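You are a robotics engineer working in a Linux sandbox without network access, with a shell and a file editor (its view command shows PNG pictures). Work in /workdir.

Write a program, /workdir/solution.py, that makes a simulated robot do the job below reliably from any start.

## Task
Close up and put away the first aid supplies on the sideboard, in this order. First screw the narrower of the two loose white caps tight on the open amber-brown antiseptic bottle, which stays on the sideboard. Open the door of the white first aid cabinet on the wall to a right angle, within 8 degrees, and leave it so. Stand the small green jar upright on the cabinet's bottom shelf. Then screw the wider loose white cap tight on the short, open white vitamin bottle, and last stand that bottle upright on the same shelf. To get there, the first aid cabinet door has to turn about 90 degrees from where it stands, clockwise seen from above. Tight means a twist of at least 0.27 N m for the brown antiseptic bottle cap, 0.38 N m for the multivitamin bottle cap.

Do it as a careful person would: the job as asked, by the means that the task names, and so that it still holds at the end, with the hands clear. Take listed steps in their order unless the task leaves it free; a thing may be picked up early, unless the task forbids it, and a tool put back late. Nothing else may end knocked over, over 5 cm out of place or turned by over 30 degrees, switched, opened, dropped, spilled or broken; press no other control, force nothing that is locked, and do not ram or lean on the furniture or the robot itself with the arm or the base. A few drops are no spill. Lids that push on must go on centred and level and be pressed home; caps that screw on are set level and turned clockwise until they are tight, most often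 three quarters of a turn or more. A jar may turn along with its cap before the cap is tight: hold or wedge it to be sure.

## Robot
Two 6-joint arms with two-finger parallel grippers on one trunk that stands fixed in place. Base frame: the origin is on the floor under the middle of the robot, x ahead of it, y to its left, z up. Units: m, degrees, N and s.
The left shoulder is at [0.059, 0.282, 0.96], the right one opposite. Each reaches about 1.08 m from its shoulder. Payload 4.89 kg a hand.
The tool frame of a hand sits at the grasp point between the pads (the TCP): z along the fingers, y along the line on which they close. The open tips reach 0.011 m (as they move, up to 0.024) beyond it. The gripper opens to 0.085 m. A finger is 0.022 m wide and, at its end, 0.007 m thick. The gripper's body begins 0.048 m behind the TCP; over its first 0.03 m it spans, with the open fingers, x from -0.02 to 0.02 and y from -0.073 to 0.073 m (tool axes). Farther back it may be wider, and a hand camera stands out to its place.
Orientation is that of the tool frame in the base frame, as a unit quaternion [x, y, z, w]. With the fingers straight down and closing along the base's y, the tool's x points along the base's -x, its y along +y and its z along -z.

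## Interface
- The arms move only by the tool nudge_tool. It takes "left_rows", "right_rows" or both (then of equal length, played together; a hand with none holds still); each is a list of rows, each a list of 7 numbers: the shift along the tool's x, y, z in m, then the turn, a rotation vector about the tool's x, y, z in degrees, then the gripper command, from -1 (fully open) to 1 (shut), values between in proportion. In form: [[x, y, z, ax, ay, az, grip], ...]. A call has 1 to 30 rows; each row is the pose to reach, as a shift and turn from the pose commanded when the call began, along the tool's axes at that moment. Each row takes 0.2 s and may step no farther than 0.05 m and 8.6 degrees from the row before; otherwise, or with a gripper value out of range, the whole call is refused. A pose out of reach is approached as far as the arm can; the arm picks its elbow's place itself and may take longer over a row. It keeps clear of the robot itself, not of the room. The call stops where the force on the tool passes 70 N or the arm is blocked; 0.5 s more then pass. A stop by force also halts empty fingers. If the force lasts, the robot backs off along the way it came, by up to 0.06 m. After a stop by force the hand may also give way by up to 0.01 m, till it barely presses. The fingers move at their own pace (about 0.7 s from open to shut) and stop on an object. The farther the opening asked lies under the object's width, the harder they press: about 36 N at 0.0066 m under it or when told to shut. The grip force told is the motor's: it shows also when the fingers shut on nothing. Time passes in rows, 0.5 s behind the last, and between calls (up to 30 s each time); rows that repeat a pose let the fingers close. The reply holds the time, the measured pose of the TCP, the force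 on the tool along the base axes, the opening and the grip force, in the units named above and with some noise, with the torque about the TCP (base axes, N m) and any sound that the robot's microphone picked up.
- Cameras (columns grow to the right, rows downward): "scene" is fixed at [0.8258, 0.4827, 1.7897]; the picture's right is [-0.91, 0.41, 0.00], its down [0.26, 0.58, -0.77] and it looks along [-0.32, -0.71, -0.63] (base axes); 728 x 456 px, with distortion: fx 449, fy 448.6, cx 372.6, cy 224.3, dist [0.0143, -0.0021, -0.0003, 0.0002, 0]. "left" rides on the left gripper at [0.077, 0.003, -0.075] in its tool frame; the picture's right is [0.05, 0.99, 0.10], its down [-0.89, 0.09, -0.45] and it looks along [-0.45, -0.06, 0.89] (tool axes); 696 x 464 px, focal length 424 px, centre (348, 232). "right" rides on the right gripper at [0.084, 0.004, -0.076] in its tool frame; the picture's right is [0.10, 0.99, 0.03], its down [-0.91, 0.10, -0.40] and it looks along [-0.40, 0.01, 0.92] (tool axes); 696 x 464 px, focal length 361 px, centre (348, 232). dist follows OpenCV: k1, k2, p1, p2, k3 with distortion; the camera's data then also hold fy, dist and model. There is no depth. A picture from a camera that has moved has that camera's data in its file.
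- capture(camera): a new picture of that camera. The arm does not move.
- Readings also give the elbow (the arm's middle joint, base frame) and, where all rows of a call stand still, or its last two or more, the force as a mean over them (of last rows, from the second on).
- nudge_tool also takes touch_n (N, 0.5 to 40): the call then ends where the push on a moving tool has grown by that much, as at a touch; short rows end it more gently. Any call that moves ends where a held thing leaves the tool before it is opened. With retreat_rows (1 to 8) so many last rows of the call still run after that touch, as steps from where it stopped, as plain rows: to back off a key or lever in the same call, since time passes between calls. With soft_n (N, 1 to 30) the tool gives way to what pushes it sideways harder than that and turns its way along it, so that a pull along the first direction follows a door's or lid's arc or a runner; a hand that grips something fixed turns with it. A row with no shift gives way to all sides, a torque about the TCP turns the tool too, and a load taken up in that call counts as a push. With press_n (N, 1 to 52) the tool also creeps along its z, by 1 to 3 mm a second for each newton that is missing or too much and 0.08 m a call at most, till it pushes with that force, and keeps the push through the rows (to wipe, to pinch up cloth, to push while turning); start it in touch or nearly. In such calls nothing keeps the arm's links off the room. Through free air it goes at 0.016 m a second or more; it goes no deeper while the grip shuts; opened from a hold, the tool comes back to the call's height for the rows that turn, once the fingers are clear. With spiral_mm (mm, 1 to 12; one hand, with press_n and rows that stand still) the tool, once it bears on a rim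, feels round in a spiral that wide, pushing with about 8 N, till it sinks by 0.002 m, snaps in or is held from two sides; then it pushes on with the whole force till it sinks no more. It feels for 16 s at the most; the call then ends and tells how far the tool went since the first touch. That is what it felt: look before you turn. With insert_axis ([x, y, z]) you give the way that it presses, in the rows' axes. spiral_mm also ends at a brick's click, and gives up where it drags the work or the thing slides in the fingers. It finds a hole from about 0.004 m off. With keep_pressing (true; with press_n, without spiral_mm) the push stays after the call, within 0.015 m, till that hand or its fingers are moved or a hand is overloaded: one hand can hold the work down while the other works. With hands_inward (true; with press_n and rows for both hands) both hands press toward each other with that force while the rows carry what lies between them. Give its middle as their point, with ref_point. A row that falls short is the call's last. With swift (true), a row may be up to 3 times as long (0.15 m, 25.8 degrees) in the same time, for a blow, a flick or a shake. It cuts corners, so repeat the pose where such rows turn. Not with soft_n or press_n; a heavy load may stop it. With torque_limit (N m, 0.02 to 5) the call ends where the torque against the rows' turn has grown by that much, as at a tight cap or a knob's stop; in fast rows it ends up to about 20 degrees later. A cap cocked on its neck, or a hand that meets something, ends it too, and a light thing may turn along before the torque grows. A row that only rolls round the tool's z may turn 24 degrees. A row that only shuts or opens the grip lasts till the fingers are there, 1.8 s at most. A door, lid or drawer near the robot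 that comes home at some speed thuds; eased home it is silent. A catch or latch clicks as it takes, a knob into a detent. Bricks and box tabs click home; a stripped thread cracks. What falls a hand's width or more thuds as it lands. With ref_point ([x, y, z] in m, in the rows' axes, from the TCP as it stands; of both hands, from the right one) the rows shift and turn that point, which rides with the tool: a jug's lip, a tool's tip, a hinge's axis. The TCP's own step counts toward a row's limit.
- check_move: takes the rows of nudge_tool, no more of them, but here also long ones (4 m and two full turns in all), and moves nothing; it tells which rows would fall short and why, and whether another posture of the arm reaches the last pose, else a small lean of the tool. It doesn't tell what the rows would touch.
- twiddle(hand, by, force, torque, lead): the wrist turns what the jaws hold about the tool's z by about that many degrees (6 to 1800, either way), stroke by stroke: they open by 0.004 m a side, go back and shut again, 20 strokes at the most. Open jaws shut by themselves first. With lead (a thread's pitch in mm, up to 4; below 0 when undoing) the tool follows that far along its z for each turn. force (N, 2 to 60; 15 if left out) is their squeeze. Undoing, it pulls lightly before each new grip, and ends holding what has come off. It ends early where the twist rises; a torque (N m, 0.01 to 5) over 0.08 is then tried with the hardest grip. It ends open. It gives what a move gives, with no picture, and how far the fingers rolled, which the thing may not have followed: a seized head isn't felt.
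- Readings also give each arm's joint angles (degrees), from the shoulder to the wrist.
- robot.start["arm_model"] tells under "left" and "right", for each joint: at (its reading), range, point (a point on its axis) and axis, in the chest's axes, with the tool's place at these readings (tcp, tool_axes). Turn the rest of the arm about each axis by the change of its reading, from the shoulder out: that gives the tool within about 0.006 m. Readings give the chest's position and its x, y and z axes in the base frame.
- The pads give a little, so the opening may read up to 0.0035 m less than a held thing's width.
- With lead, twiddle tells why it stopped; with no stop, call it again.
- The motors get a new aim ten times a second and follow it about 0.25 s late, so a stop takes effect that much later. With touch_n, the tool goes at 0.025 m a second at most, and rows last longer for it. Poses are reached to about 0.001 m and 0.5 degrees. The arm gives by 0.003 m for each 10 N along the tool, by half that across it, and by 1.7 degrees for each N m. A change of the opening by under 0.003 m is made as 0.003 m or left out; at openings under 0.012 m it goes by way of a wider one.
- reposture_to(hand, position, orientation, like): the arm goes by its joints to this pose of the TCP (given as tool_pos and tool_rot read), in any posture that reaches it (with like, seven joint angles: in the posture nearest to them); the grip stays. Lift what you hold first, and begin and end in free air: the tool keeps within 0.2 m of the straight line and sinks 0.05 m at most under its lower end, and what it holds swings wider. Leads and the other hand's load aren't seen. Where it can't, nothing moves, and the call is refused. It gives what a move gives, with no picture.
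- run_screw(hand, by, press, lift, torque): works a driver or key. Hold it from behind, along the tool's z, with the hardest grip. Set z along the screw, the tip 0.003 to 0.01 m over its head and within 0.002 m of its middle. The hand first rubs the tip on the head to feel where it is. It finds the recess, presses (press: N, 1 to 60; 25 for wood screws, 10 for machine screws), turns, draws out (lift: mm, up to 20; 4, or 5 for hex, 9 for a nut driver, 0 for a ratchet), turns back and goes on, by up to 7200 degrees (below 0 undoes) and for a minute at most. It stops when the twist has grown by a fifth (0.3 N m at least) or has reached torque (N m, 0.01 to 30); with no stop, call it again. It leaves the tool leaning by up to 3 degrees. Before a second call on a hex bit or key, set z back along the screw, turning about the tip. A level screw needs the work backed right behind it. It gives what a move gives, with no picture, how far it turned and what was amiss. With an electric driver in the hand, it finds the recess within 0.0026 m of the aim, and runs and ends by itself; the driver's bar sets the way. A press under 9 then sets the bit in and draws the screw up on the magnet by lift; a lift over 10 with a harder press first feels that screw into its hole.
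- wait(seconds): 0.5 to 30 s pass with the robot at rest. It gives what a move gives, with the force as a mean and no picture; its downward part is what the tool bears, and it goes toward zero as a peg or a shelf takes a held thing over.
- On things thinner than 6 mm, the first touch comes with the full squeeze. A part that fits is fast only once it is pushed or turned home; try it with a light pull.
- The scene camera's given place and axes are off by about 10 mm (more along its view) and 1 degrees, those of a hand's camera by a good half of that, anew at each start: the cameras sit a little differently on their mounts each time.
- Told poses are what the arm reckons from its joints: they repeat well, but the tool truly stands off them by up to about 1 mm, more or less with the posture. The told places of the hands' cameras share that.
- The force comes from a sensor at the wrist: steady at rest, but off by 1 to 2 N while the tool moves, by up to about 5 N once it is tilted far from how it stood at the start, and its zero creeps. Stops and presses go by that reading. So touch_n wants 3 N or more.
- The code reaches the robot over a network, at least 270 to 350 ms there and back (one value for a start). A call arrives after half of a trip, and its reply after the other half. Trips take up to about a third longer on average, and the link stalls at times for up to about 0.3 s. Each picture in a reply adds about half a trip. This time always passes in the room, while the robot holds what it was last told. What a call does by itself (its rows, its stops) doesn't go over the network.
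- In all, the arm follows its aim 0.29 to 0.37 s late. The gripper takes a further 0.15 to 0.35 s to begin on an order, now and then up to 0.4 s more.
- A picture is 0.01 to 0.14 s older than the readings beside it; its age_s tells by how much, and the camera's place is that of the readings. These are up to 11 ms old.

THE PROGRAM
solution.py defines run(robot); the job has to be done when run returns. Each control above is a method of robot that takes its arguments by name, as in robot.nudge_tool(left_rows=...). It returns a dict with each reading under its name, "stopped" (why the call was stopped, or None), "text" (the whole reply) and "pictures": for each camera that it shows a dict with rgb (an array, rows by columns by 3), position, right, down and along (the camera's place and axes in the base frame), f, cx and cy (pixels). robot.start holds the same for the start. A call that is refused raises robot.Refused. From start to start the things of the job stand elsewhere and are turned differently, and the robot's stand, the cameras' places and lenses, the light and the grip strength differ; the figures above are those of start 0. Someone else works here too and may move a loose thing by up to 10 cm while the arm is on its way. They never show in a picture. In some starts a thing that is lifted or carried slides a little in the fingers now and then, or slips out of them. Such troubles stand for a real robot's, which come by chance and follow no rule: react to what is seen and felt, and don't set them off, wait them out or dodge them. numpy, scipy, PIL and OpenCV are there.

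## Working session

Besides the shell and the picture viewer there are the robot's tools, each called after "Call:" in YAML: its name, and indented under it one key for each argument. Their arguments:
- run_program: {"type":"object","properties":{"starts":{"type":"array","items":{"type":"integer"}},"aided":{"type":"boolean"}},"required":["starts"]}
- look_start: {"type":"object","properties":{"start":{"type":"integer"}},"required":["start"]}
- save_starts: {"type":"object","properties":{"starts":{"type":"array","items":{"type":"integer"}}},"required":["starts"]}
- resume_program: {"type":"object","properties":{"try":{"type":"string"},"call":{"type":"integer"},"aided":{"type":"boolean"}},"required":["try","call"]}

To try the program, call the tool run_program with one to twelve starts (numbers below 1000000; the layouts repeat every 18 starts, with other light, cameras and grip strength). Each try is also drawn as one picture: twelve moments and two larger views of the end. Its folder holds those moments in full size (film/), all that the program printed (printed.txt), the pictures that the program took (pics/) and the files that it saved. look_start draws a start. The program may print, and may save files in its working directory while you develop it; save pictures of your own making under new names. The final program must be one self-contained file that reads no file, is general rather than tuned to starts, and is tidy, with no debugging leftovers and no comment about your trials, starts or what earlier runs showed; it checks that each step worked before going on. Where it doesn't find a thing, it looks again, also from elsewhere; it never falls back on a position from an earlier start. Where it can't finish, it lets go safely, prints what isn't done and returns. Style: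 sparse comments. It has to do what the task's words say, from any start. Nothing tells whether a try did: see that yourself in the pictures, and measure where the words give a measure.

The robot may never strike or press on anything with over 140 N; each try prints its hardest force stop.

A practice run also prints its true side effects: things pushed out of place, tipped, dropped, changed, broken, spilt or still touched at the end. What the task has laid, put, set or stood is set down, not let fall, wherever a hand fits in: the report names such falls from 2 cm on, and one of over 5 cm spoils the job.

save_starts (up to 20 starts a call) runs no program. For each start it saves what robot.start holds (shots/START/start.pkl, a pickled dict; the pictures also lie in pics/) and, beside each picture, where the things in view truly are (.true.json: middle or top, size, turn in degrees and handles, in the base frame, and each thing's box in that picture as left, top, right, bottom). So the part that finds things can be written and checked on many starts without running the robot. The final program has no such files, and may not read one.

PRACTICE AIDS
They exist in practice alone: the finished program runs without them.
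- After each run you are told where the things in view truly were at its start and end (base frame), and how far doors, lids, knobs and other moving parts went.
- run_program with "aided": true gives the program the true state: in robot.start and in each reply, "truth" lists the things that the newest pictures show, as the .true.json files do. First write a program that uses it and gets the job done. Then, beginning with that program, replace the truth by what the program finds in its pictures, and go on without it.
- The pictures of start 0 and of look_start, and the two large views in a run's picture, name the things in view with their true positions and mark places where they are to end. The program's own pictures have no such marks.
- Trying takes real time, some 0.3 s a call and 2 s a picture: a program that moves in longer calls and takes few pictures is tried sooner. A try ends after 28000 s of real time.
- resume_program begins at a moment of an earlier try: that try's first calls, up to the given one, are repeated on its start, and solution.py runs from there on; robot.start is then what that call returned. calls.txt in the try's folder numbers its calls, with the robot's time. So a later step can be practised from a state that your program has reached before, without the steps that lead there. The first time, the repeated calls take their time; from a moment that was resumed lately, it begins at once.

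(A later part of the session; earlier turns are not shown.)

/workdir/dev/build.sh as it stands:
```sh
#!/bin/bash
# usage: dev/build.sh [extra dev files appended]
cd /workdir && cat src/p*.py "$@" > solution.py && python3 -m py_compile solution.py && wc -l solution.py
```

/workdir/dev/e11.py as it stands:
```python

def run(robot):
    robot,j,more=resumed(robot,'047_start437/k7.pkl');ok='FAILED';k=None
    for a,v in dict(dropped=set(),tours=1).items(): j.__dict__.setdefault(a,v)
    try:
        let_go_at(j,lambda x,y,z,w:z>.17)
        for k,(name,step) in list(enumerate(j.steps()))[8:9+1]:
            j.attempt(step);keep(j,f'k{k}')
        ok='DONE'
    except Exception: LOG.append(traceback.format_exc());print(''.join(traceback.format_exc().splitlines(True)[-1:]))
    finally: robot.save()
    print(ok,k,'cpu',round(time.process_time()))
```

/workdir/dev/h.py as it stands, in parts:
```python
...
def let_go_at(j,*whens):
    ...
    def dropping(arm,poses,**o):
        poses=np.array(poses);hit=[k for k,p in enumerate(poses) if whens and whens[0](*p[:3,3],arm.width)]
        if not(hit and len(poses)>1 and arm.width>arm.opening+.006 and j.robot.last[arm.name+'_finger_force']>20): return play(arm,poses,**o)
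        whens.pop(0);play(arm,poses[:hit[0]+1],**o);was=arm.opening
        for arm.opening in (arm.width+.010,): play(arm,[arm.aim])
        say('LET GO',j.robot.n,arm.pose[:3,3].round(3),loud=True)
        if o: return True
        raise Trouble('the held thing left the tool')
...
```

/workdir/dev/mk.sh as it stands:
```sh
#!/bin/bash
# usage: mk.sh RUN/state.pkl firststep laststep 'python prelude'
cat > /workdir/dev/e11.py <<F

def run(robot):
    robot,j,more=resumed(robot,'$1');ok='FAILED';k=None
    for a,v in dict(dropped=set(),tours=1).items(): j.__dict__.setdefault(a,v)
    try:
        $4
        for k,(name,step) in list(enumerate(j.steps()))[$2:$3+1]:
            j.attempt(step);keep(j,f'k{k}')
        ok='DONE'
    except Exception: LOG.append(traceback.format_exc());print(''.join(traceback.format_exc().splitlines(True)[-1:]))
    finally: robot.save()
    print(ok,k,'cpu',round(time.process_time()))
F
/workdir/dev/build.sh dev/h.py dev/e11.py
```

```bash
cd /workdir && ls runs | tail -3 && wc -l solution.py && diff <(cat dev/src_051/p*.py) <(cat src/p*.py) | grep -c '^[<>]'; ls runs | grep 427; cat dev/e12.py | cut -c1-250
```

```text
058_start435
059_start435
060_start437
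2253 solution.py
125
044_start427
045_start427

def run(robot):
    robot,j,more=resumed(robot,'030_start348/t243.pkl')
    a=j.arms[0];g=[g for g in grips_of(VITAMIN,a) if g.posture==(-1,1)][0];q=g.joints(np.append(j.room.where(VITAMIN),-10*DEG),STANDOFF);q0=a.joints.copy()
    for k in range(14):
        rows=free_rows(j.space(a,g.opening),q);sing=(np.abs(posture_measures(np.vstack([a.joints,rows])))<.95).any(-1);sing=sing[1:]|sing[:-1]
        if not sing[0]: print('no jump',sing.argmax());continue
        t=rows[sing.argmin()-1];ok=j.reposture(a,t);print((t/DEG).round(),ok)
        if ok: j.reposture(a,q0)
```

View /workdir/runs/060_start437/film.png

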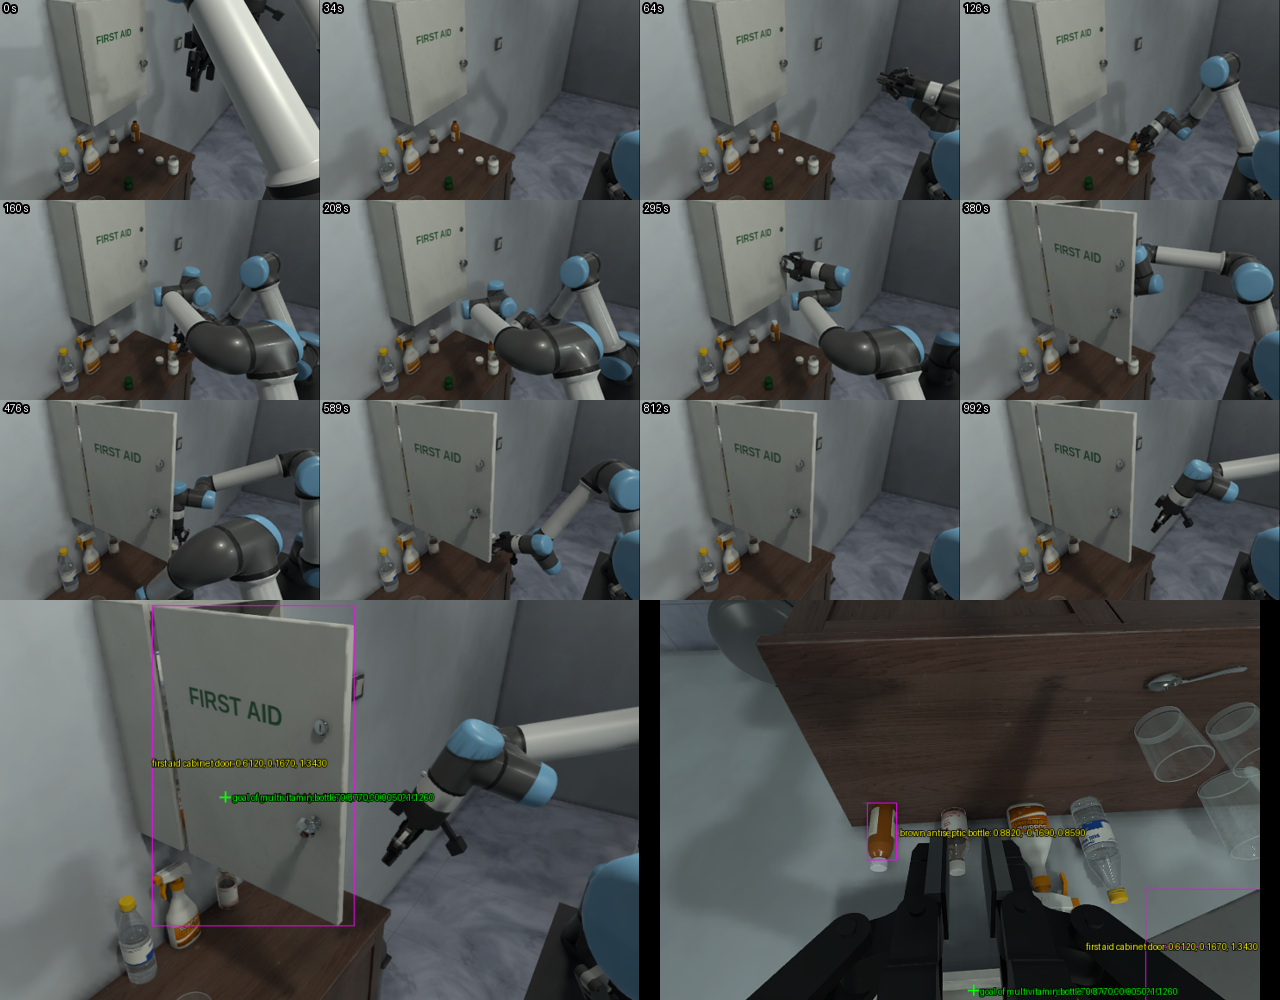

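```bash
cd /workdir && tail -12 runs/045_start427/solution.py | cut -c1-260; ls runs/044_start427/*.pkl | xargs -n1 basename | tr '\n' ' '; grep -m3 TROUBLE runs/044_start427/log.txt | cut -c1-150; grep "^plan" runs/047_start440/log.txt | tail -2 | cut -c1-160; dev/mk.sh 047_start440/k7.pkl 8 9 'let_go_at(j,lambda x,y,z,w:z>.12 and x>-.31)'
```

```text
def run(robot):
    robot,j,more=resumed(robot,'044_start427/t46.pkl');ok='FAILED';k=None
    for a,v in dict(dropped=set(),tours=1).items(): j.__dict__.setdefault(a,v)
    try:
        j.dropped.add(NARROW_CAP);j.recover();keep(j,"r")
        for k,(name,step) in list(enumerate(j.steps()))[1:2+1]:
            j.attempt(step);keep(j,f'k{k}')
        ok='DONE'
    except Exception: LOG.append(traceback.format_exc());print(''.join(traceback.format_exc().splitlines(True)[-3:]))
    finally: robot.save()
    print(ok,k,'cpu',round(time.process_time()))
k0.pkl rec.pkl shots.pkl t156.pkl t212.pkl t267.pkl t46.pkl t99.pkl TROUBLE # 46 stopped in row 5 (right hand): the held thing left the tool; the commanded pose is now the measured one
TROUBLE # 99 the narrow cap does not go onto the neck
TROUBLE # 156 the narrow cap does not go onto the neck
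plan l(-1, 1) p8+ y-50>-40 [-0.25 0.25] d0.21 | r(1, 1) p90- y-60>-80 [-0.25 0.25] d0.11 | r(1, 1) p90- y20>-100 [-0.25 0.25] d0.00
plan r(1, 1) p28- y-20>0 [-0.09 0.25] d0.16
2253 solution.py
```

Call:
resume_program:
  try: "047_start440"
  call: 151

```text
start 440: the program ran to its end; ended at 615 s after 18 calls; force stops 0; side effects: none; picture: runs/061_start440/film.png
truly, at the start (base frame, m): brown antiseptic bottle middle [0.893, 0.163, 0.871], turned -145.0 degrees; first aid cabinet door middle [0.894, 0.023, 1.355], turned to 0.0 degrees (shut 0.0, open 105.0); green balm jar middle [0.741, 0.135, 0.83], turned 85.0 degrees; multivitamin bottle middle [0.649, -0.147, 0.853], turned 165.0 degrees
truly, at the end (base frame, m): brown antiseptic bottle middle [0.894, 0.162, 0.871], turned -145.0 degrees; first aid cabinet door middle [0.701, 0.196, 1.355], turned to 91.9 degrees (shut 0.0, open 105.0); green balm jar middle [0.939, -0.062, 1.162], turned 95.0 degrees; bottom first aid cabinet shelf top [0.967, 0.026, 1.137], turned -88.0 degrees; multivitamin bottle middle [0.942, 0.027, 1.185], turned -164.0 degrees
truly, parts that move: first aid cabinet door turns from 0 (shut) to 105 (open) degrees: 0 at the start, 0 to 91.9 on the way, 91.9 at the end; kitchen scale tare button slides from 0 (shut) to 2 (open) mm: -0 at the start, -0 to -0 on the way, -0 at the end; top sideboard drawer slides from 0 (shut) to 308 (open) mm: 0 at the start, 0 to 0 on the way, 0 at the end; right sideboard door turns from 0 (shut) to 108 (open) degrees: 0 at the start, 0 to 0 on the way, 0 at the end; surface cleaner bottle trigger turns from 0 (shut) to 20 (open) degrees: -0 at the start, -0 to -0 on the way, -0 at the end
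DONE 9 cpu 10
```

```bash
cd /workdir && grep -v "^held\|^pull\|^kept\|^things\|^angle\|^  \|^lower\|^touch" runs/061_*/log.txt | sed 's/err .*//' | cut -c1-150 | head -30
```

```text
plan r(1, 1) p28- y-20>0 [-0.09 0.25] d0.16
sight #6 vitamin bottle agr 0.64 wood 0.05 off [ 3.1 -0.4 1.2] 
sight #16 vitamin bottle agr 0.70 wood 0.00 off [-1.1 0.6 0.2] 
```

```bash
cd /workdir && grep held runs/061_*/log.txt; sed -i 's/arm.width>arm.opening+.006 and/arm.width>arm.opening+.003 and/' dev/h.py; dev/mk.sh 047_start440/k7.pkl 8 9 'let_go_at(j,lambda x,y,z,w:z>.13 and x>-.31)'
```

```text
held # 8 0.0461
held # 10 0.0461
2253 solution.py
```

Call:
resume_program:
  try: "047_start440"
  call: 151

```text
start 440: the program ran to its end; ended at 764 s after 57 calls; force stops 0; side effects: pill bottle tipped; tablet tipped; tablet tipped; tablet tipped; tablet tipped; tablet tipped; picture: runs/062_start440/film.png
truly, at the start (base frame, m): brown antiseptic bottle middle [0.893, 0.163, 0.871], turned -145.0 degrees; first aid cabinet door middle [0.894, 0.023, 1.355], turned to 0.0 degrees (shut 0.0, open 105.0); green balm jar middle [0.741, 0.135, 0.83], turned 85.0 degrees; multivitamin bottle middle [0.649, -0.147, 0.853], turned 165.0 degrees
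truly, at the end (base frame, m): brown antiseptic bottle middle [0.894, 0.162, 0.871], turned -145.0 degrees; first aid cabinet door middle [0.701, 0.197, 1.355], turned to 92.3 degrees (shut 0.0, open 105.0); green balm jar middle [0.939, -0.062, 1.162], turned 95.0 degrees; multivitamin bottle middle [0.786, -0.039, 0.831], turned 76.0 degrees; multivitamin bottle cap middle [0.828, -0.045, 0.828], turned 52.0 degrees; brown antiseptic bottle cap middle [0.894, 0.162, 0.932], turned -13.0 degrees; lid middle [0.992, -0.001, 0.935], turned -79.0 degrees; medicine bottle middle [0.992, -0.001, 0.873], turned -79.0 degrees; teaspoon middle [0.732, 0.319, 0.812], turned -69.0 degrees; surface cleaner bottle middle [0.981, 0.171, 0.918], turned -91.0 degrees; balm jar lid middle [0.939, -0.062, 1.184], turned 95.0 degrees; box of plasters middle [0.964, 0.134, 1.19], turned -87.0 degrees; tumbler middle [0.865, 0.333, 0.851], turned -139.0 degrees; water bottle middle [0.983, 0.301, 0.912], turned -25.0 degrees
truly, parts that move: first aid cabinet door turns from 0 (shut) to 105 (open) degrees: 0 at the start, 0 to 92.3 on the way, 92.3 at the end; surface cleaner bottle trigger turns from 0 (shut) to 20 (open) degrees: -0 at the start, -0 to -0 on the way, -0 at the end; kitchen scale tare button slides from 0 (shut) to 2 (open) mm: -0 at the start, -0 to -0 on the way, -0 at the end; right sideboard door turns from 0 (shut) to 108 (open) degrees: 0 at the start, 0 to 0 on the way, 0 at the end
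LET GO 9 [-0.258 0.25 0.143]
TROUBLE # 14 the held thing left the tool
# 54 nudge_tool {'stopped': 'stopped in row 7 (left hand): the arm was blocked', 'the left forearm leant on something, up to 23 N': ''}
TROUBLE # 54 stopped in row 7 (left hand): the arm was blocked; the commanded pose is now the measured one
# 55 nudge_tool {'stopped': 'stopped in row 4 (left hand): the arm was blocked (forearm on something outside)', 'the left forearm leant on something, up to 74 N
TROUBLE # 55 stopped in row 4 (left hand): the arm was blocked (forearm on something outside); the commanded pose is now the measured one
# 56 nudge_tool {'stopped': 'stopped in row 4 (left hand): the arm was blocked (forearm on something outside)', 'the left forearm leant on something, up to 68 N
TROUBLE # 56 stopped in row 4 (left hand): the arm was blocked (forearm on something outside); the commanded pose is now the measured one
# 57 nudge_tool {'stopped': 'stopped in row 4 (left hand): the arm was blocked (forearm on something outside)', 'the left forearm leant on something, up to 74 N
TROUBLE # 57 stopped in row 4 (left hand): the arm was blocked (forearm on something outside); the commanded pose is now the measured one
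<run_path>.Trouble: stopped in row 4 (left hand): the arm was blocked (forearm on something outside); the commanded pose is now the measured one

FAILED 8 cpu 65
```

```bash
cd /workdir && grep -v "^pull\|^kept\|^things\|^angle\|^  \|^lower\|^touch" runs/062_*/log.txt | sed 's/err .*//' | cut -c1-150 | head -36
```

```text
plan r(1, 1) p28- y-20>0 [-0.09 0.25] d0.16
sight #5 vitamin bottle agr 0.63 wood 0.00 off [ 3.5 -0.1 1.4] 
held # 7 0.0461
LET GO 9 [-0.258 0.25 0.143]
held # 9 0.0563
TROUBLE # 14 the held thing left the tool
fallen [array([-0.1531, 0.2708, 0. , -0.1396])]
plan l(1, 1) p-48- lean95 y-8>-10 [-0.25 0.19] d0.13
sight #43 vitamin bottle agr 0.65 wood 0.00 off [-41.9 5.6 29. ] 
held # 45 0.0464
held # 49 0.0464
sight #53 vitamin bottle agr 0.64 wood 0.02 off [-40.1 6.7 28.2] 
# 54 nudge_tool {'stopped': 'stopped in row 7 (left hand): the arm was blocked', 'the left forearm leant on something, up to 23 N': ''}
TROUBLE # 54 stopped in row 7 (left hand): the arm was blocked; the commanded pose is now the measured one
# 55 nudge_tool {'stopped': 'stopped in row 4 (left hand): the arm was blocked (forearm on something outside)', 'the left forearm leant on something, 
TROUBLE # 55 stopped in row 4 (left hand): the arm was blocked (forearm on something outside); the commanded pose is now the measured one
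# 56 nudge_tool {'stopped': 'stopped in row 4 (left hand): the arm was blocked (forearm on something outside)', 'the left forearm leant on something, 
TROUBLE # 56 stopped in row 4 (left hand): the arm was blocked (forearm on something outside); the commanded pose is now the measured one
# 57 nudge_tool {'stopped': 'stopped in row 4 (left hand): the arm was blocked (forearm on something outside)', 'the left forearm leant on something, 
TROUBLE # 57 stopped in row 4 (left hand): the arm was blocked (forearm on something outside); the commanded pose is now the measured one
Traceback (most recent call last):
<run_path>.Trouble: stopped in row 4 (left hand): the arm was blocked (forearm on something outside); the commanded pose is now the measured one
```

```bash
cd /workdir; ls; ls src dev | head -120; wc -l src/*; ls runs/062_start440 runs/062_start440/film | head -80
```

```text
__pycache__
dev
pics
runs
shots
solution.py
src
start0
view
dev:
ba0.py
build.sh
e1.py
e10.py
e11.py
e12.py
e13.py
e2.py
e3.py
e4.py
e5.py
e6.py
e7.py
e8.py
e9.py
ed.py
final.sh
final_v1.py
h.py
kin0.py
lib.py
m.png
maps
mk.sh
mock.py
mockall.sh
mont.py
sheet050.png
sheet050b.png
sheet467.png
sheet5.png
src_019
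src_051
summ.py
summ2.py
t1.py
t10.py
t11.py
t12.py
t13.py
t14.py
t15.py
t16.py
t17.py
t18.py
t19.py
t2.py
t20.py
t21.py
t22.py
t23.py
t24.py
t25.py
t26.py
t27.py
t28.py
t29.py
t3.py
t30.py
t31.py
t32.py
t33.py
t34.py
t35.py
t36.py
t37.py
t38.py
t39.py
t4.py
t40.py
t41.py
t42.py
t43.py
t44.py
t45.py
t46.py
t47.py
t48.py
t49.py
t5.py
t50.py
t51.py
t52.py
t53.py
t54.py
t55.py
t56.py
t57.py
t58.py
t59.py
t6.py
t7.py
t8.py
t9.py
v.py
vis0.py
x3r.npy

src:
p1_geometry.py
p2_pictures.py
p3_things.py
p4_plans.py
p5_motion.py
p6_job.py
   531 src/p1_geometry.py
   313 src/p2_pictures.py
   170 src/p3_things.py
   474 src/p4_plans.py
   240 src/p5_motion.py
   428 src/p6_job.py
  2156 total
runs/062_start440:
calls.txt
film
film.png
log.txt
pics
printed.txt
rec.pkl
shots.pkl
solution.py
t14.pkl
t54.pkl
t55.pkl
t56.pkl
t57.pkl

runs/062_start440/film:
00_537s.png
01_568s.png
02_568s.png
03_604s.png
04_604s.png
05_642s.png
06_642s.png
07_706s.png
08_706s.png
09_747s.png
10_747s.png
11_764s.png
```

```bash
cd /workdir; cat dev/lib.py; cat dev/h.py; cat dev/mk.sh dev/final.sh dev/build.sh; tail -40 runs/062_start440/log.txt | cut -c1-260
```

```text
import sys,pickle,json,time,glob,os
sys.path.insert(0,'/workdir/dev')
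from mont import mont
for _f in sorted(glob.glob('/workdir/src/p*.py')): exec(compile(open(_f).read(),_f,'exec'))
np.set_printoptions(precision=4,suppress=True,linewidth=200)
def start(s): return pickle.load(open(f'/workdir/shots/{s}/start.pkl','rb'))
HINGE=np.array([-.147,.429,.322])
def true_frame(s):
    "pose of robot base in room frame"
    T={t['name']:t for t in json.load(open(f'/workdir/shots/{s%18}/pics/000_scene.true.json'))['things']}
    d=T['first aid cabinet door'];v=np.array(d['handles'][0])-d['pivot'];yaw=np.arctan2(v[1],v[0])+94.65*DEG
    W=yaw_pose(yaw,[*d['pivot'][:2],T['green balm jar']['foot_top_z'][0]])@make_pose(place=-HINGE*[1,1,0])
    return np.linalg.inv(W),T
def arms_for(F):
    A=[Arm('left',[.06,.42,.96]),Arm('right',[.06,-.42,.96])]
    for a in A: a.base=F@a.base_on_robot
    return A
NAMES={'brown antiseptic bottle':BROWN,'multivitamin bottle':VITAMIN,'green balm jar':JAR,'brown antiseptic bottle cap':NARROW_CAP,'multivitamin bottle cap':WIDE_CAP}
def survey_file(s): return f'/workdir/runs/{"012" if s==6 or s>8 else "010"}_start{s}/shots.pkl'
class Stub:
    def __init__(s,st): s.start=st
def load(f,cls=None):
    st,shots=pickle.load(open(f,'rb'))[:2];d=(cls or Driver)(Stub(st));d.move_frame(find_sideboard(d.views));d.truth={}
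    for p in shots:
        d.read(p['read']);d.views.append(d.as_view(d.arms[p['cam']=='right'],p));d.truth.update(p['truth'])
    d.shots=shots
    return d
def exact_frame(d):
    T=d.truth;x=T['first aid cabinet door'];v=np.array(x['handles'][0])-x['pivot'];yaw=np.arctan2(v[1],v[0])+(94.65+x['now'])*DEG
    return np.linalg.inv(yaw_pose(yaw,[*x['pivot'][:2],T['brown antiseptic bottle']['foot_top_z'][0]])@make_pose(place=-HINGE*[1,1,0]))
def survey(s,cls=None):
    d=load(survey_file(s),cls);m,R=pickle.load(open(f'/tmp/cal{s}.pkl','rb'));d.mounts=m;d.move_frame(d.room.robot@np.linalg.inv(R));d.views=d.views[2:]
    d.woods=wood_tones(d.views);[d.place(v) for v in d.views]
    d.true={NAMES[n]:apply(R,np.array(t['centre']))*[1,1,0] for n,t in d.truth.items() if n in NAMES}
    return d
def crop(v,pts,size=380,pad=14,gain=1.5,dots=True):
    px=v.project(pts);c=(px.min(0)+px.max(0))/2;h=np.ptp(px,axis=0).max()/2+pad;k=size/2/h
    M=np.array([[k,0,size/2-k*c[0]],[0,k,size/2-k*c[1]]]);im=cv2.warpAffine(np.clip(v.rgb*float(gain),0,255).astype(np.uint8),M,(size,size),flags=cv2.INTER_CUBIC)
    if dots:
        for p in px: cv2.circle(im,tuple(np.rint((M[:,:2]@p+M[:,2])*4).astype(int).tolist()),3,(255,0,255),-1,cv2.LINE_AA,2)
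    return im
def feet(s): F=pickle.load(open(f'/tmp/feet{s}.pkl','rb'));return {sh:F[sh.name] for sh in NAMES.values()}
def scene(s):
    F,T=true_frame(s);A=arms_for(F);things,f=pickle.load(open(f'/workdir/dev/maps/map{s}.pkl','rb'))
    f=np.unpackbits(f)[:np.prod(FIELD_CELLS)].reshape(FIELD_CELLS).astype(bool);f[:,:58]=0;f[:45,:160,4:]=0
    room=Room(F,HINGE,0.,distance_field(f),{sh:things[sh.name] for sh in NAMES.values()},{},(((.05,-.115,0),(.13,-.035,.12)),))
    for a,b in (A,A[::-1]): a.rest=resting_joints(a,b,Room(F))
    return A,room
def gs(g): 
    z=g.local[:3,2];return f"{g.arm.name[0]}{g.posture} p{round(np.arcsin(-z[2])/DEG)}{'+' if g.local[1,1]<0 else '-'}"
def ms(m): return 'NONE' if m is None else f"{gs(m.grip)} y{round(m.start[3]/DEG)}>{round(m.goal[3]/DEG)} {m.goal[:2].round(2)} d{np.linalg.norm((m.goal-m.start)[:2]):.2f} n{len(m.path)} z{max([p[2] for p in m.path]+[0]):.2f}"
exec(open('/workdir/dev/h.py').read().replace('def ms(','def ms2(').replace('def ps(','def ps2('))
def revive(path):
    j=Job.__new__(Job);j.arms=arms_for(np.eye(4));j.views=[];j.more=restore(j,'/workdir/runs/'+path);return j
def shots_of(j,run):
    out={}
    for p in pickle.load(open(f'/workdir/runs/{run}/shots.pkl','rb'))[1]:
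        j.read(p['read']);v=j.as_view(j.arms[p['cam']=='right'],p,'shape' in p or 'held' in p);v.p=p;v.tool=j.arms[p['cam']=='right'].pose;out[p['n']]=v
        v.true={n:apply(j.room.robot,np.array([*p['truth'][k]['centre'][:2],p['truth'][k]['foot_top_z'][0]])) for n,k in TRUE.items() if k in p['truth']}
    return out
def why(sp,q):
    if not np.isfinite(q).all(): return 'ik'
    own=tool_balls(sp.width);c,r=sp.arm.balls(q,own if sp.load is None else np.vstack([own,sp.load]));R=sp.room
    G={f'box{i}':box_distance(c,*b) for i,b in enumerate(R.boxes)};G.update(loose=R.loose_distance(c),trunk=R.trunk_distance(c)-.01,door=R.door_distance(c,R.door))
    if sp.other is not None: G['other']=(cdist(c,sp.other[0])-sp.other[1]).min(1)-GUARD
    k=min(G,key=lambda k:(G[k]-r).min());return f'{k}/b{(G[k]-r).argmin()}:{(G[k]-r).min()*1e3:.0f}'

import pickle,time,traceback,io,glob,os
np.set_printoptions(precision=4,suppress=True,linewidth=200)
TRUE={BROWN.name:'brown antiseptic bottle',VITAMIN.name:'multivitamin bottle',JAR.name:'green balm jar',NARROW_CAP.name:'brown antiseptic bottle cap',WIDE_CAP.name:'multivitamin bottle cap'}
STD=('tool_pos','tool_rot','_force','_torque','_width','joint angles','elbow','chest','pictures','text','truth','clock','joints allow','so far','stopped in row','mean force')
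class Tap:
    def __init__(s,r): s.r=r;s.start=r.start;s.Refused=r.Refused;s.truth={};s.shots=[];s.last=r.start;s.note(r.start);s.n=0;s.loud=False;s.calls={}
    def note(s,o):
        t=o.get('truth') or []
        for x in (t['things'] if isinstance(t,dict) else t): s.truth[x['name']]=x
        if 'left_tool_pos' in o: s.last=o
        return o
    def __getattr__(s,k):
        f=getattr(s.r,k)
        def g(**a):
            try: o=s.note(f(**a))
            except s.Refused as e: say('# after',s.n,'REFUSED',k,np.round(a.get('like',0)),str(e)[:300],loud=True);raise
            s.n+=1;s.calls[s.n]=(k,a,{q:v for q,v in o.items() if q not in('pictures','text','truth')});x={q:str(v).split('; the commanded')[0] for q,v in o.items() if v is not None and not any(w in q for w in STD)}
            if x and (s.loud or not any(w in x.get('stopped','') for w in('as was asked','it sank and','amount asked')) or len(x)>1+('it sank' in x['stopped'])): say('#',s.n,k,x,loud=True)
            return o
        return g
    def capture(s,camera):
        s.n+=1;o=s.note(s.r.capture(camera=camera));p=dict(o['pictures'][camera]);p.update(n=s.n,cam=camera,read={k:v for k,v in s.last.items() if k not in('pictures','text','truth','arm_model')},truth=dict(s.truth));s.shots.append(p);return o
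    def save(s):
        pickle.dump((dict(s.start),s.shots),open('shots.pkl','wb'));pickle.dump(s.calls,open('rec.pkl','wb'));open('log.txt','w').write('\n'.join(LOG)+'\n')
def true_foot(job,shape):
    t=job.robot.truth.get(TRUE[shape.name])
    if t: return apply(job.room.robot,np.array([*t['centre'][:2],t['foot_top_z'][0]])),t.get('tilt'),t.get('yaw')
    return np.full(3,np.nan),None,None
LOG=[]
def say(*a,loud=False):
    t=' '.join(' '.join(str(x).split()) for x in a);LOG.append(t)
    if loud: print(t[:160])
def NOTE(kind,*a):
    if kind=='sight':
        job,view,shape,pose,agr,foot=a;tf,tilt,_=true_foot(job,shape);job.robot.shots[-1].update(shape=shape.name,foot=foot,closed=shape.height)
        wood=max(colour_score([view],replace(s,colour='wood',coloured_from=0),f[None])[0][0] for s,f in job.room.things.items())
        say(f'sight #{job.robot.n} {shape.name} agr {agr:.2f} wood {wood:.2f} off',((pose[:3,3]-foot)*1e3).round(1),'err',((pose[:3,3]-tf)*1e3).round(1),tilt)
    elif kind=='trouble': say('TROUBLE #',a[0].robot.n,str(a[1])[:200],loud=True);keep(a[0],f't{a[0].robot.n}')
    elif kind=='things': say('things',[(s.name[:4],(f*1e3).round().astype(int).tolist(),) for s,f in a[0].room.things.items()])
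    elif kind=='held':
        job,g=a
        if not job.robot.truth: return say('held #',job.robot.n,g.arm.width)
        job.capture(g.arm);job.robot.shots[-1].update(held=g.shape.name,closed=g.shape.height,local=g.local);tf,tilt,_=true_foot(job,g.shape)
        say('held #',job.robot.n,(apply(g.local@np.linalg.inv(g.arm.pose),tf)*1e3).round(1),tilt,g.arm.width)
    elif kind=='plan': say('plan',ps(a[0]))
    else: say(kind,*a)
def gs(g):
    z=g.local[:3,2];return f"{g.arm.name[0]}{tuple(g.posture)} p{round(np.arcsin(-z[2])/DEG)}{'+' if g.local[1,1]<0 else '-'}"
def lean(m): return '' if m.change is None else ' lean%d'%max(np.arccos((m.grip.arm.forward(np.linspace(a,b,30))@np.linalg.inv(m.grip.local))[:,2,2].clip(-1,1)).max()/DEG for a,b in zip(m.change,m.change[1:]))
def ms(m): return f"{gs(m.grip)}{lean(m)} y{round(m.start[3]/DEG)}>{round(m.goal[3]/DEG)} {m.goal[:2].round(2)} d{np.linalg.norm((m.goal-m.start)[:2]):.2f}"
def ps(p): return 'NONE' if p is None else ' | '.join(['S:'+ms(m) for m in p[0]]+[ms(m) for m in p[1]])
SHAPES={'B':BROWN,'V':VITAMIN,'J':JAR,'n':NARROW_CAP,'w':WIDE_CAP,'Bc':BROWN_THREAD.closed,'Vc':VITAMIN_THREAD.closed}
def keep(job,name,**more):
    class P(pickle.Pickler):
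        def persistent_id(s,o):
            if isinstance(o,Shape): return 'S'+[k for k,v in SHAPES.items() if v==o][0]
            if isinstance(o,Thread): return 'CBROWN_THREAD' if o==BROWN_THREAD else 'CVITAMIN_THREAD'
            if isinstance(o,Arm): return 'A'+o.name
            if isinstance(o,type) and o in (Room,Grip,Move,Swing): return 'C'+o.__name__
    room=replace(job.room,clutter=None if job.room.clutter is None else np.packbits(job.room.clutter<0))
    with open(name+'.pkl','wb') as f: P(f).dump(dict(room=room,arms=[dict(a.__dict__) for a in job.arms],job={k:v for k,v in job.__dict__.items() if k not in('robot','arms','views','room','play')},more=more))
    say('kept',name,'call',job.robot.n,'t',round(job.robot.last['clock']))
def restore(job,path):
    class U(pickle.Unpickler):
        def persistent_load(s,k): return SHAPES[k[1:]] if k[0]=='S' else job.arms[k=='Aright'] if k[0]=='A' else globals()[k[1:]]
    d=U(open(path,'rb')).load();r=d['room'];r.__dict__.setdefault('lying',{});job.__dict__.update(d['job'])
    job.room=replace(r,clutter=None if r.clutter is None else distance_field(np.unpackbits(r.clutter)[:np.prod(FIELD_CELLS)].reshape(FIELD_CELLS).astype(bool)))
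    for a,x in zip(job.arms,d['arms']): a.__dict__.update(x)
    return d['more']
def resumed(robot,path):
    robot=Tap(robot);j=Job.__new__(Job);j.robot=robot;j.arms=[Arm('left',[.06,.42,.96]),Arm('right',[.06,-.42,.96])];j.views=[]
    more=restore(j,'/workdir/runs/'+path);j.read(robot.start);return robot,j,more
def let_go_at(j,*whens):
    "test only: let go of the load once at each of these conditions on the tool's place"
    whens=list(whens);play=j.play
    def dropping(arm,poses,**o):
        poses=np.array(poses);hit=[k for k,p in enumerate(poses) if whens and whens[0](*p[:3,3],arm.width)]
        if not(hit and len(poses)>1 and arm.width>arm.opening+.003 and j.robot.last[arm.name+'_finger_force']>20): return play(arm,poses,**o)
        whens.pop(0);play(arm,poses[:hit[0]+1],**o);was=arm.opening
        for arm.opening in (arm.width+.010,): play(arm,[arm.aim])
        say('LET GO',j.robot.n,arm.pose[:3,3].round(3),loud=True)
        if o: return True
        raise Trouble('the held thing left the tool')
    j.play=dropping
#!/bin/bash
# usage: mk.sh RUN/state.pkl firststep laststep 'python prelude'
cat > /workdir/dev/e11.py <<F

def run(robot):
    robot,j,more=resumed(robot,'$1');ok='FAILED';k=None
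    for a,v in dict(dropped=set(),tours=1).items(): j.__dict__.setdefault(a,v)
    try:
        $4
        for k,(name,step) in list(enumerate(j.steps()))[$2:$3+1]:
            j.attempt(step);keep(j,f'k{k}')
        ok='DONE'
    except Exception: LOG.append(traceback.format_exc());print(''.join(traceback.format_exc().splitlines(True)[-1:]))
    finally: robot.save()
    print(ok,k,'cpu',round(time.process_time()))
F
/workdir/dev/build.sh dev/h.py dev/e11.py
#!/bin/bash
cd /workdir && python3 - <<'P'
import glob,re
s=''.join(open(f).read() for f in sorted(glob.glob('src/p*.py')))
s=s.replace('\n\nDEBUG = []\n','')
s=''.join(l for l in s.splitlines(True) if not re.match(r'\s*(NOTE\(|DEBUG\.)',l))
s=s.replace('self.robot.Refused) as trouble:','self.robot.Refused):')
open('solution.py','w').write(s)
P
python3 -m py_compile solution.py && wc -l solution.py
#!/bin/bash
# usage: dev/build.sh [extra dev files appended]
cd /workdir && cat src/p*.py "$@" > solution.py && python3 -m py_compile solution.py && wc -l solution.py
# 54 nudge_tool {'stopped': 'stopped in row 7 (left hand): the arm was blocked', 'the left forearm leant on something, up to 23 N': ''}
TROUBLE # 54 stopped in row 7 (left hand): the arm was blocked; the commanded pose is now the measured one
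kept t54 call 54 t 760
# 55 nudge_tool {'stopped': 'stopped in row 4 (left hand): the arm was blocked (forearm on something outside)', 'the left forearm leant on something, up to 74 N': ''}
TROUBLE # 55 stopped in row 4 (left hand): the arm was blocked (forearm on something outside); the commanded pose is now the measured one
kept t55 call 55 t 761
# 56 nudge_tool {'stopped': 'stopped in row 4 (left hand): the arm was blocked (forearm on something outside)', 'the left forearm leant on something, up to 68 N': ''}
TROUBLE # 56 stopped in row 4 (left hand): the arm was blocked (forearm on something outside); the commanded pose is now the measured one
kept t56 call 56 t 763
# 57 nudge_tool {'stopped': 'stopped in row 4 (left hand): the arm was blocked (forearm on something outside)', 'the left forearm leant on something, up to 74 N': ''}
TROUBLE # 57 stopped in row 4 (left hand): the arm was blocked (forearm on something outside); the commanded pose is now the measured one
kept t57 call 57 t 764
Traceback (most recent call last):
  File "solution.py", line 2249, in run
    j.attempt(step);keep(j,f'k{k}')
    ~~~~~~~~~^^^^^^
  File "solution.py", line 1773, in attempt
    self.recover()
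    ~~~~~~~~~~~~^^
  File "solution.py", line 1841, in recover
    self.clear_hands()
    ~~~~~~~~~~~~~~~~^^
  File "solution.py", line 1833, in clear_hands
    self.back_off(arm, shifted(arm.aim, vector(0, 0, np.linspace(0, 0.2 - arm.pose[2, 3], 12))))
    ~~~~~~~~~~~~~^^^^^^^^^^^^^^^^^^^^^^^^^^^^^^^^^^^^^^^^^^^^^^^^^^^^^^^^^^^^^^^^^^^^^^^^^^^^^^^
  File "solution.py", line 1617, in back_off
    self.line(arm, poses[free.sum()])
    ~~~~~~~~~^^^^^^^^^^^^^^^^^^^^^^^^
  File "solution.py", line 1609, in line
    return self.play(arm, np.vstack([blend(a, b, eased(row_count(np.array([a, b]), 0.4)))
           ~~~~~~~~~^^^^^^^^^^^^^^^^^^^^^^^^^^^^^^^^^^^^^^^^^^^^^^^^^^^^^^^^^^^^^^^^^^^^^
  File "solution.py", line 2235, in dropping
    if not(hit and len(poses)>1 and arm.width>arm.opening+.003 and j.robot.last[arm.name+'_finger_force']>20): return play(arm,poses,**o)
                                                                                                                      ~~~~^^^^^^^^^^^^^^^
  File "solution.py", line 1562, in play
    raise Trouble(reply["stopped"])
<run_path>.Trouble: stopped in row 4 (left hand): the arm was blocked (forearm on something outside); the commanded pose is now the measured one
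```

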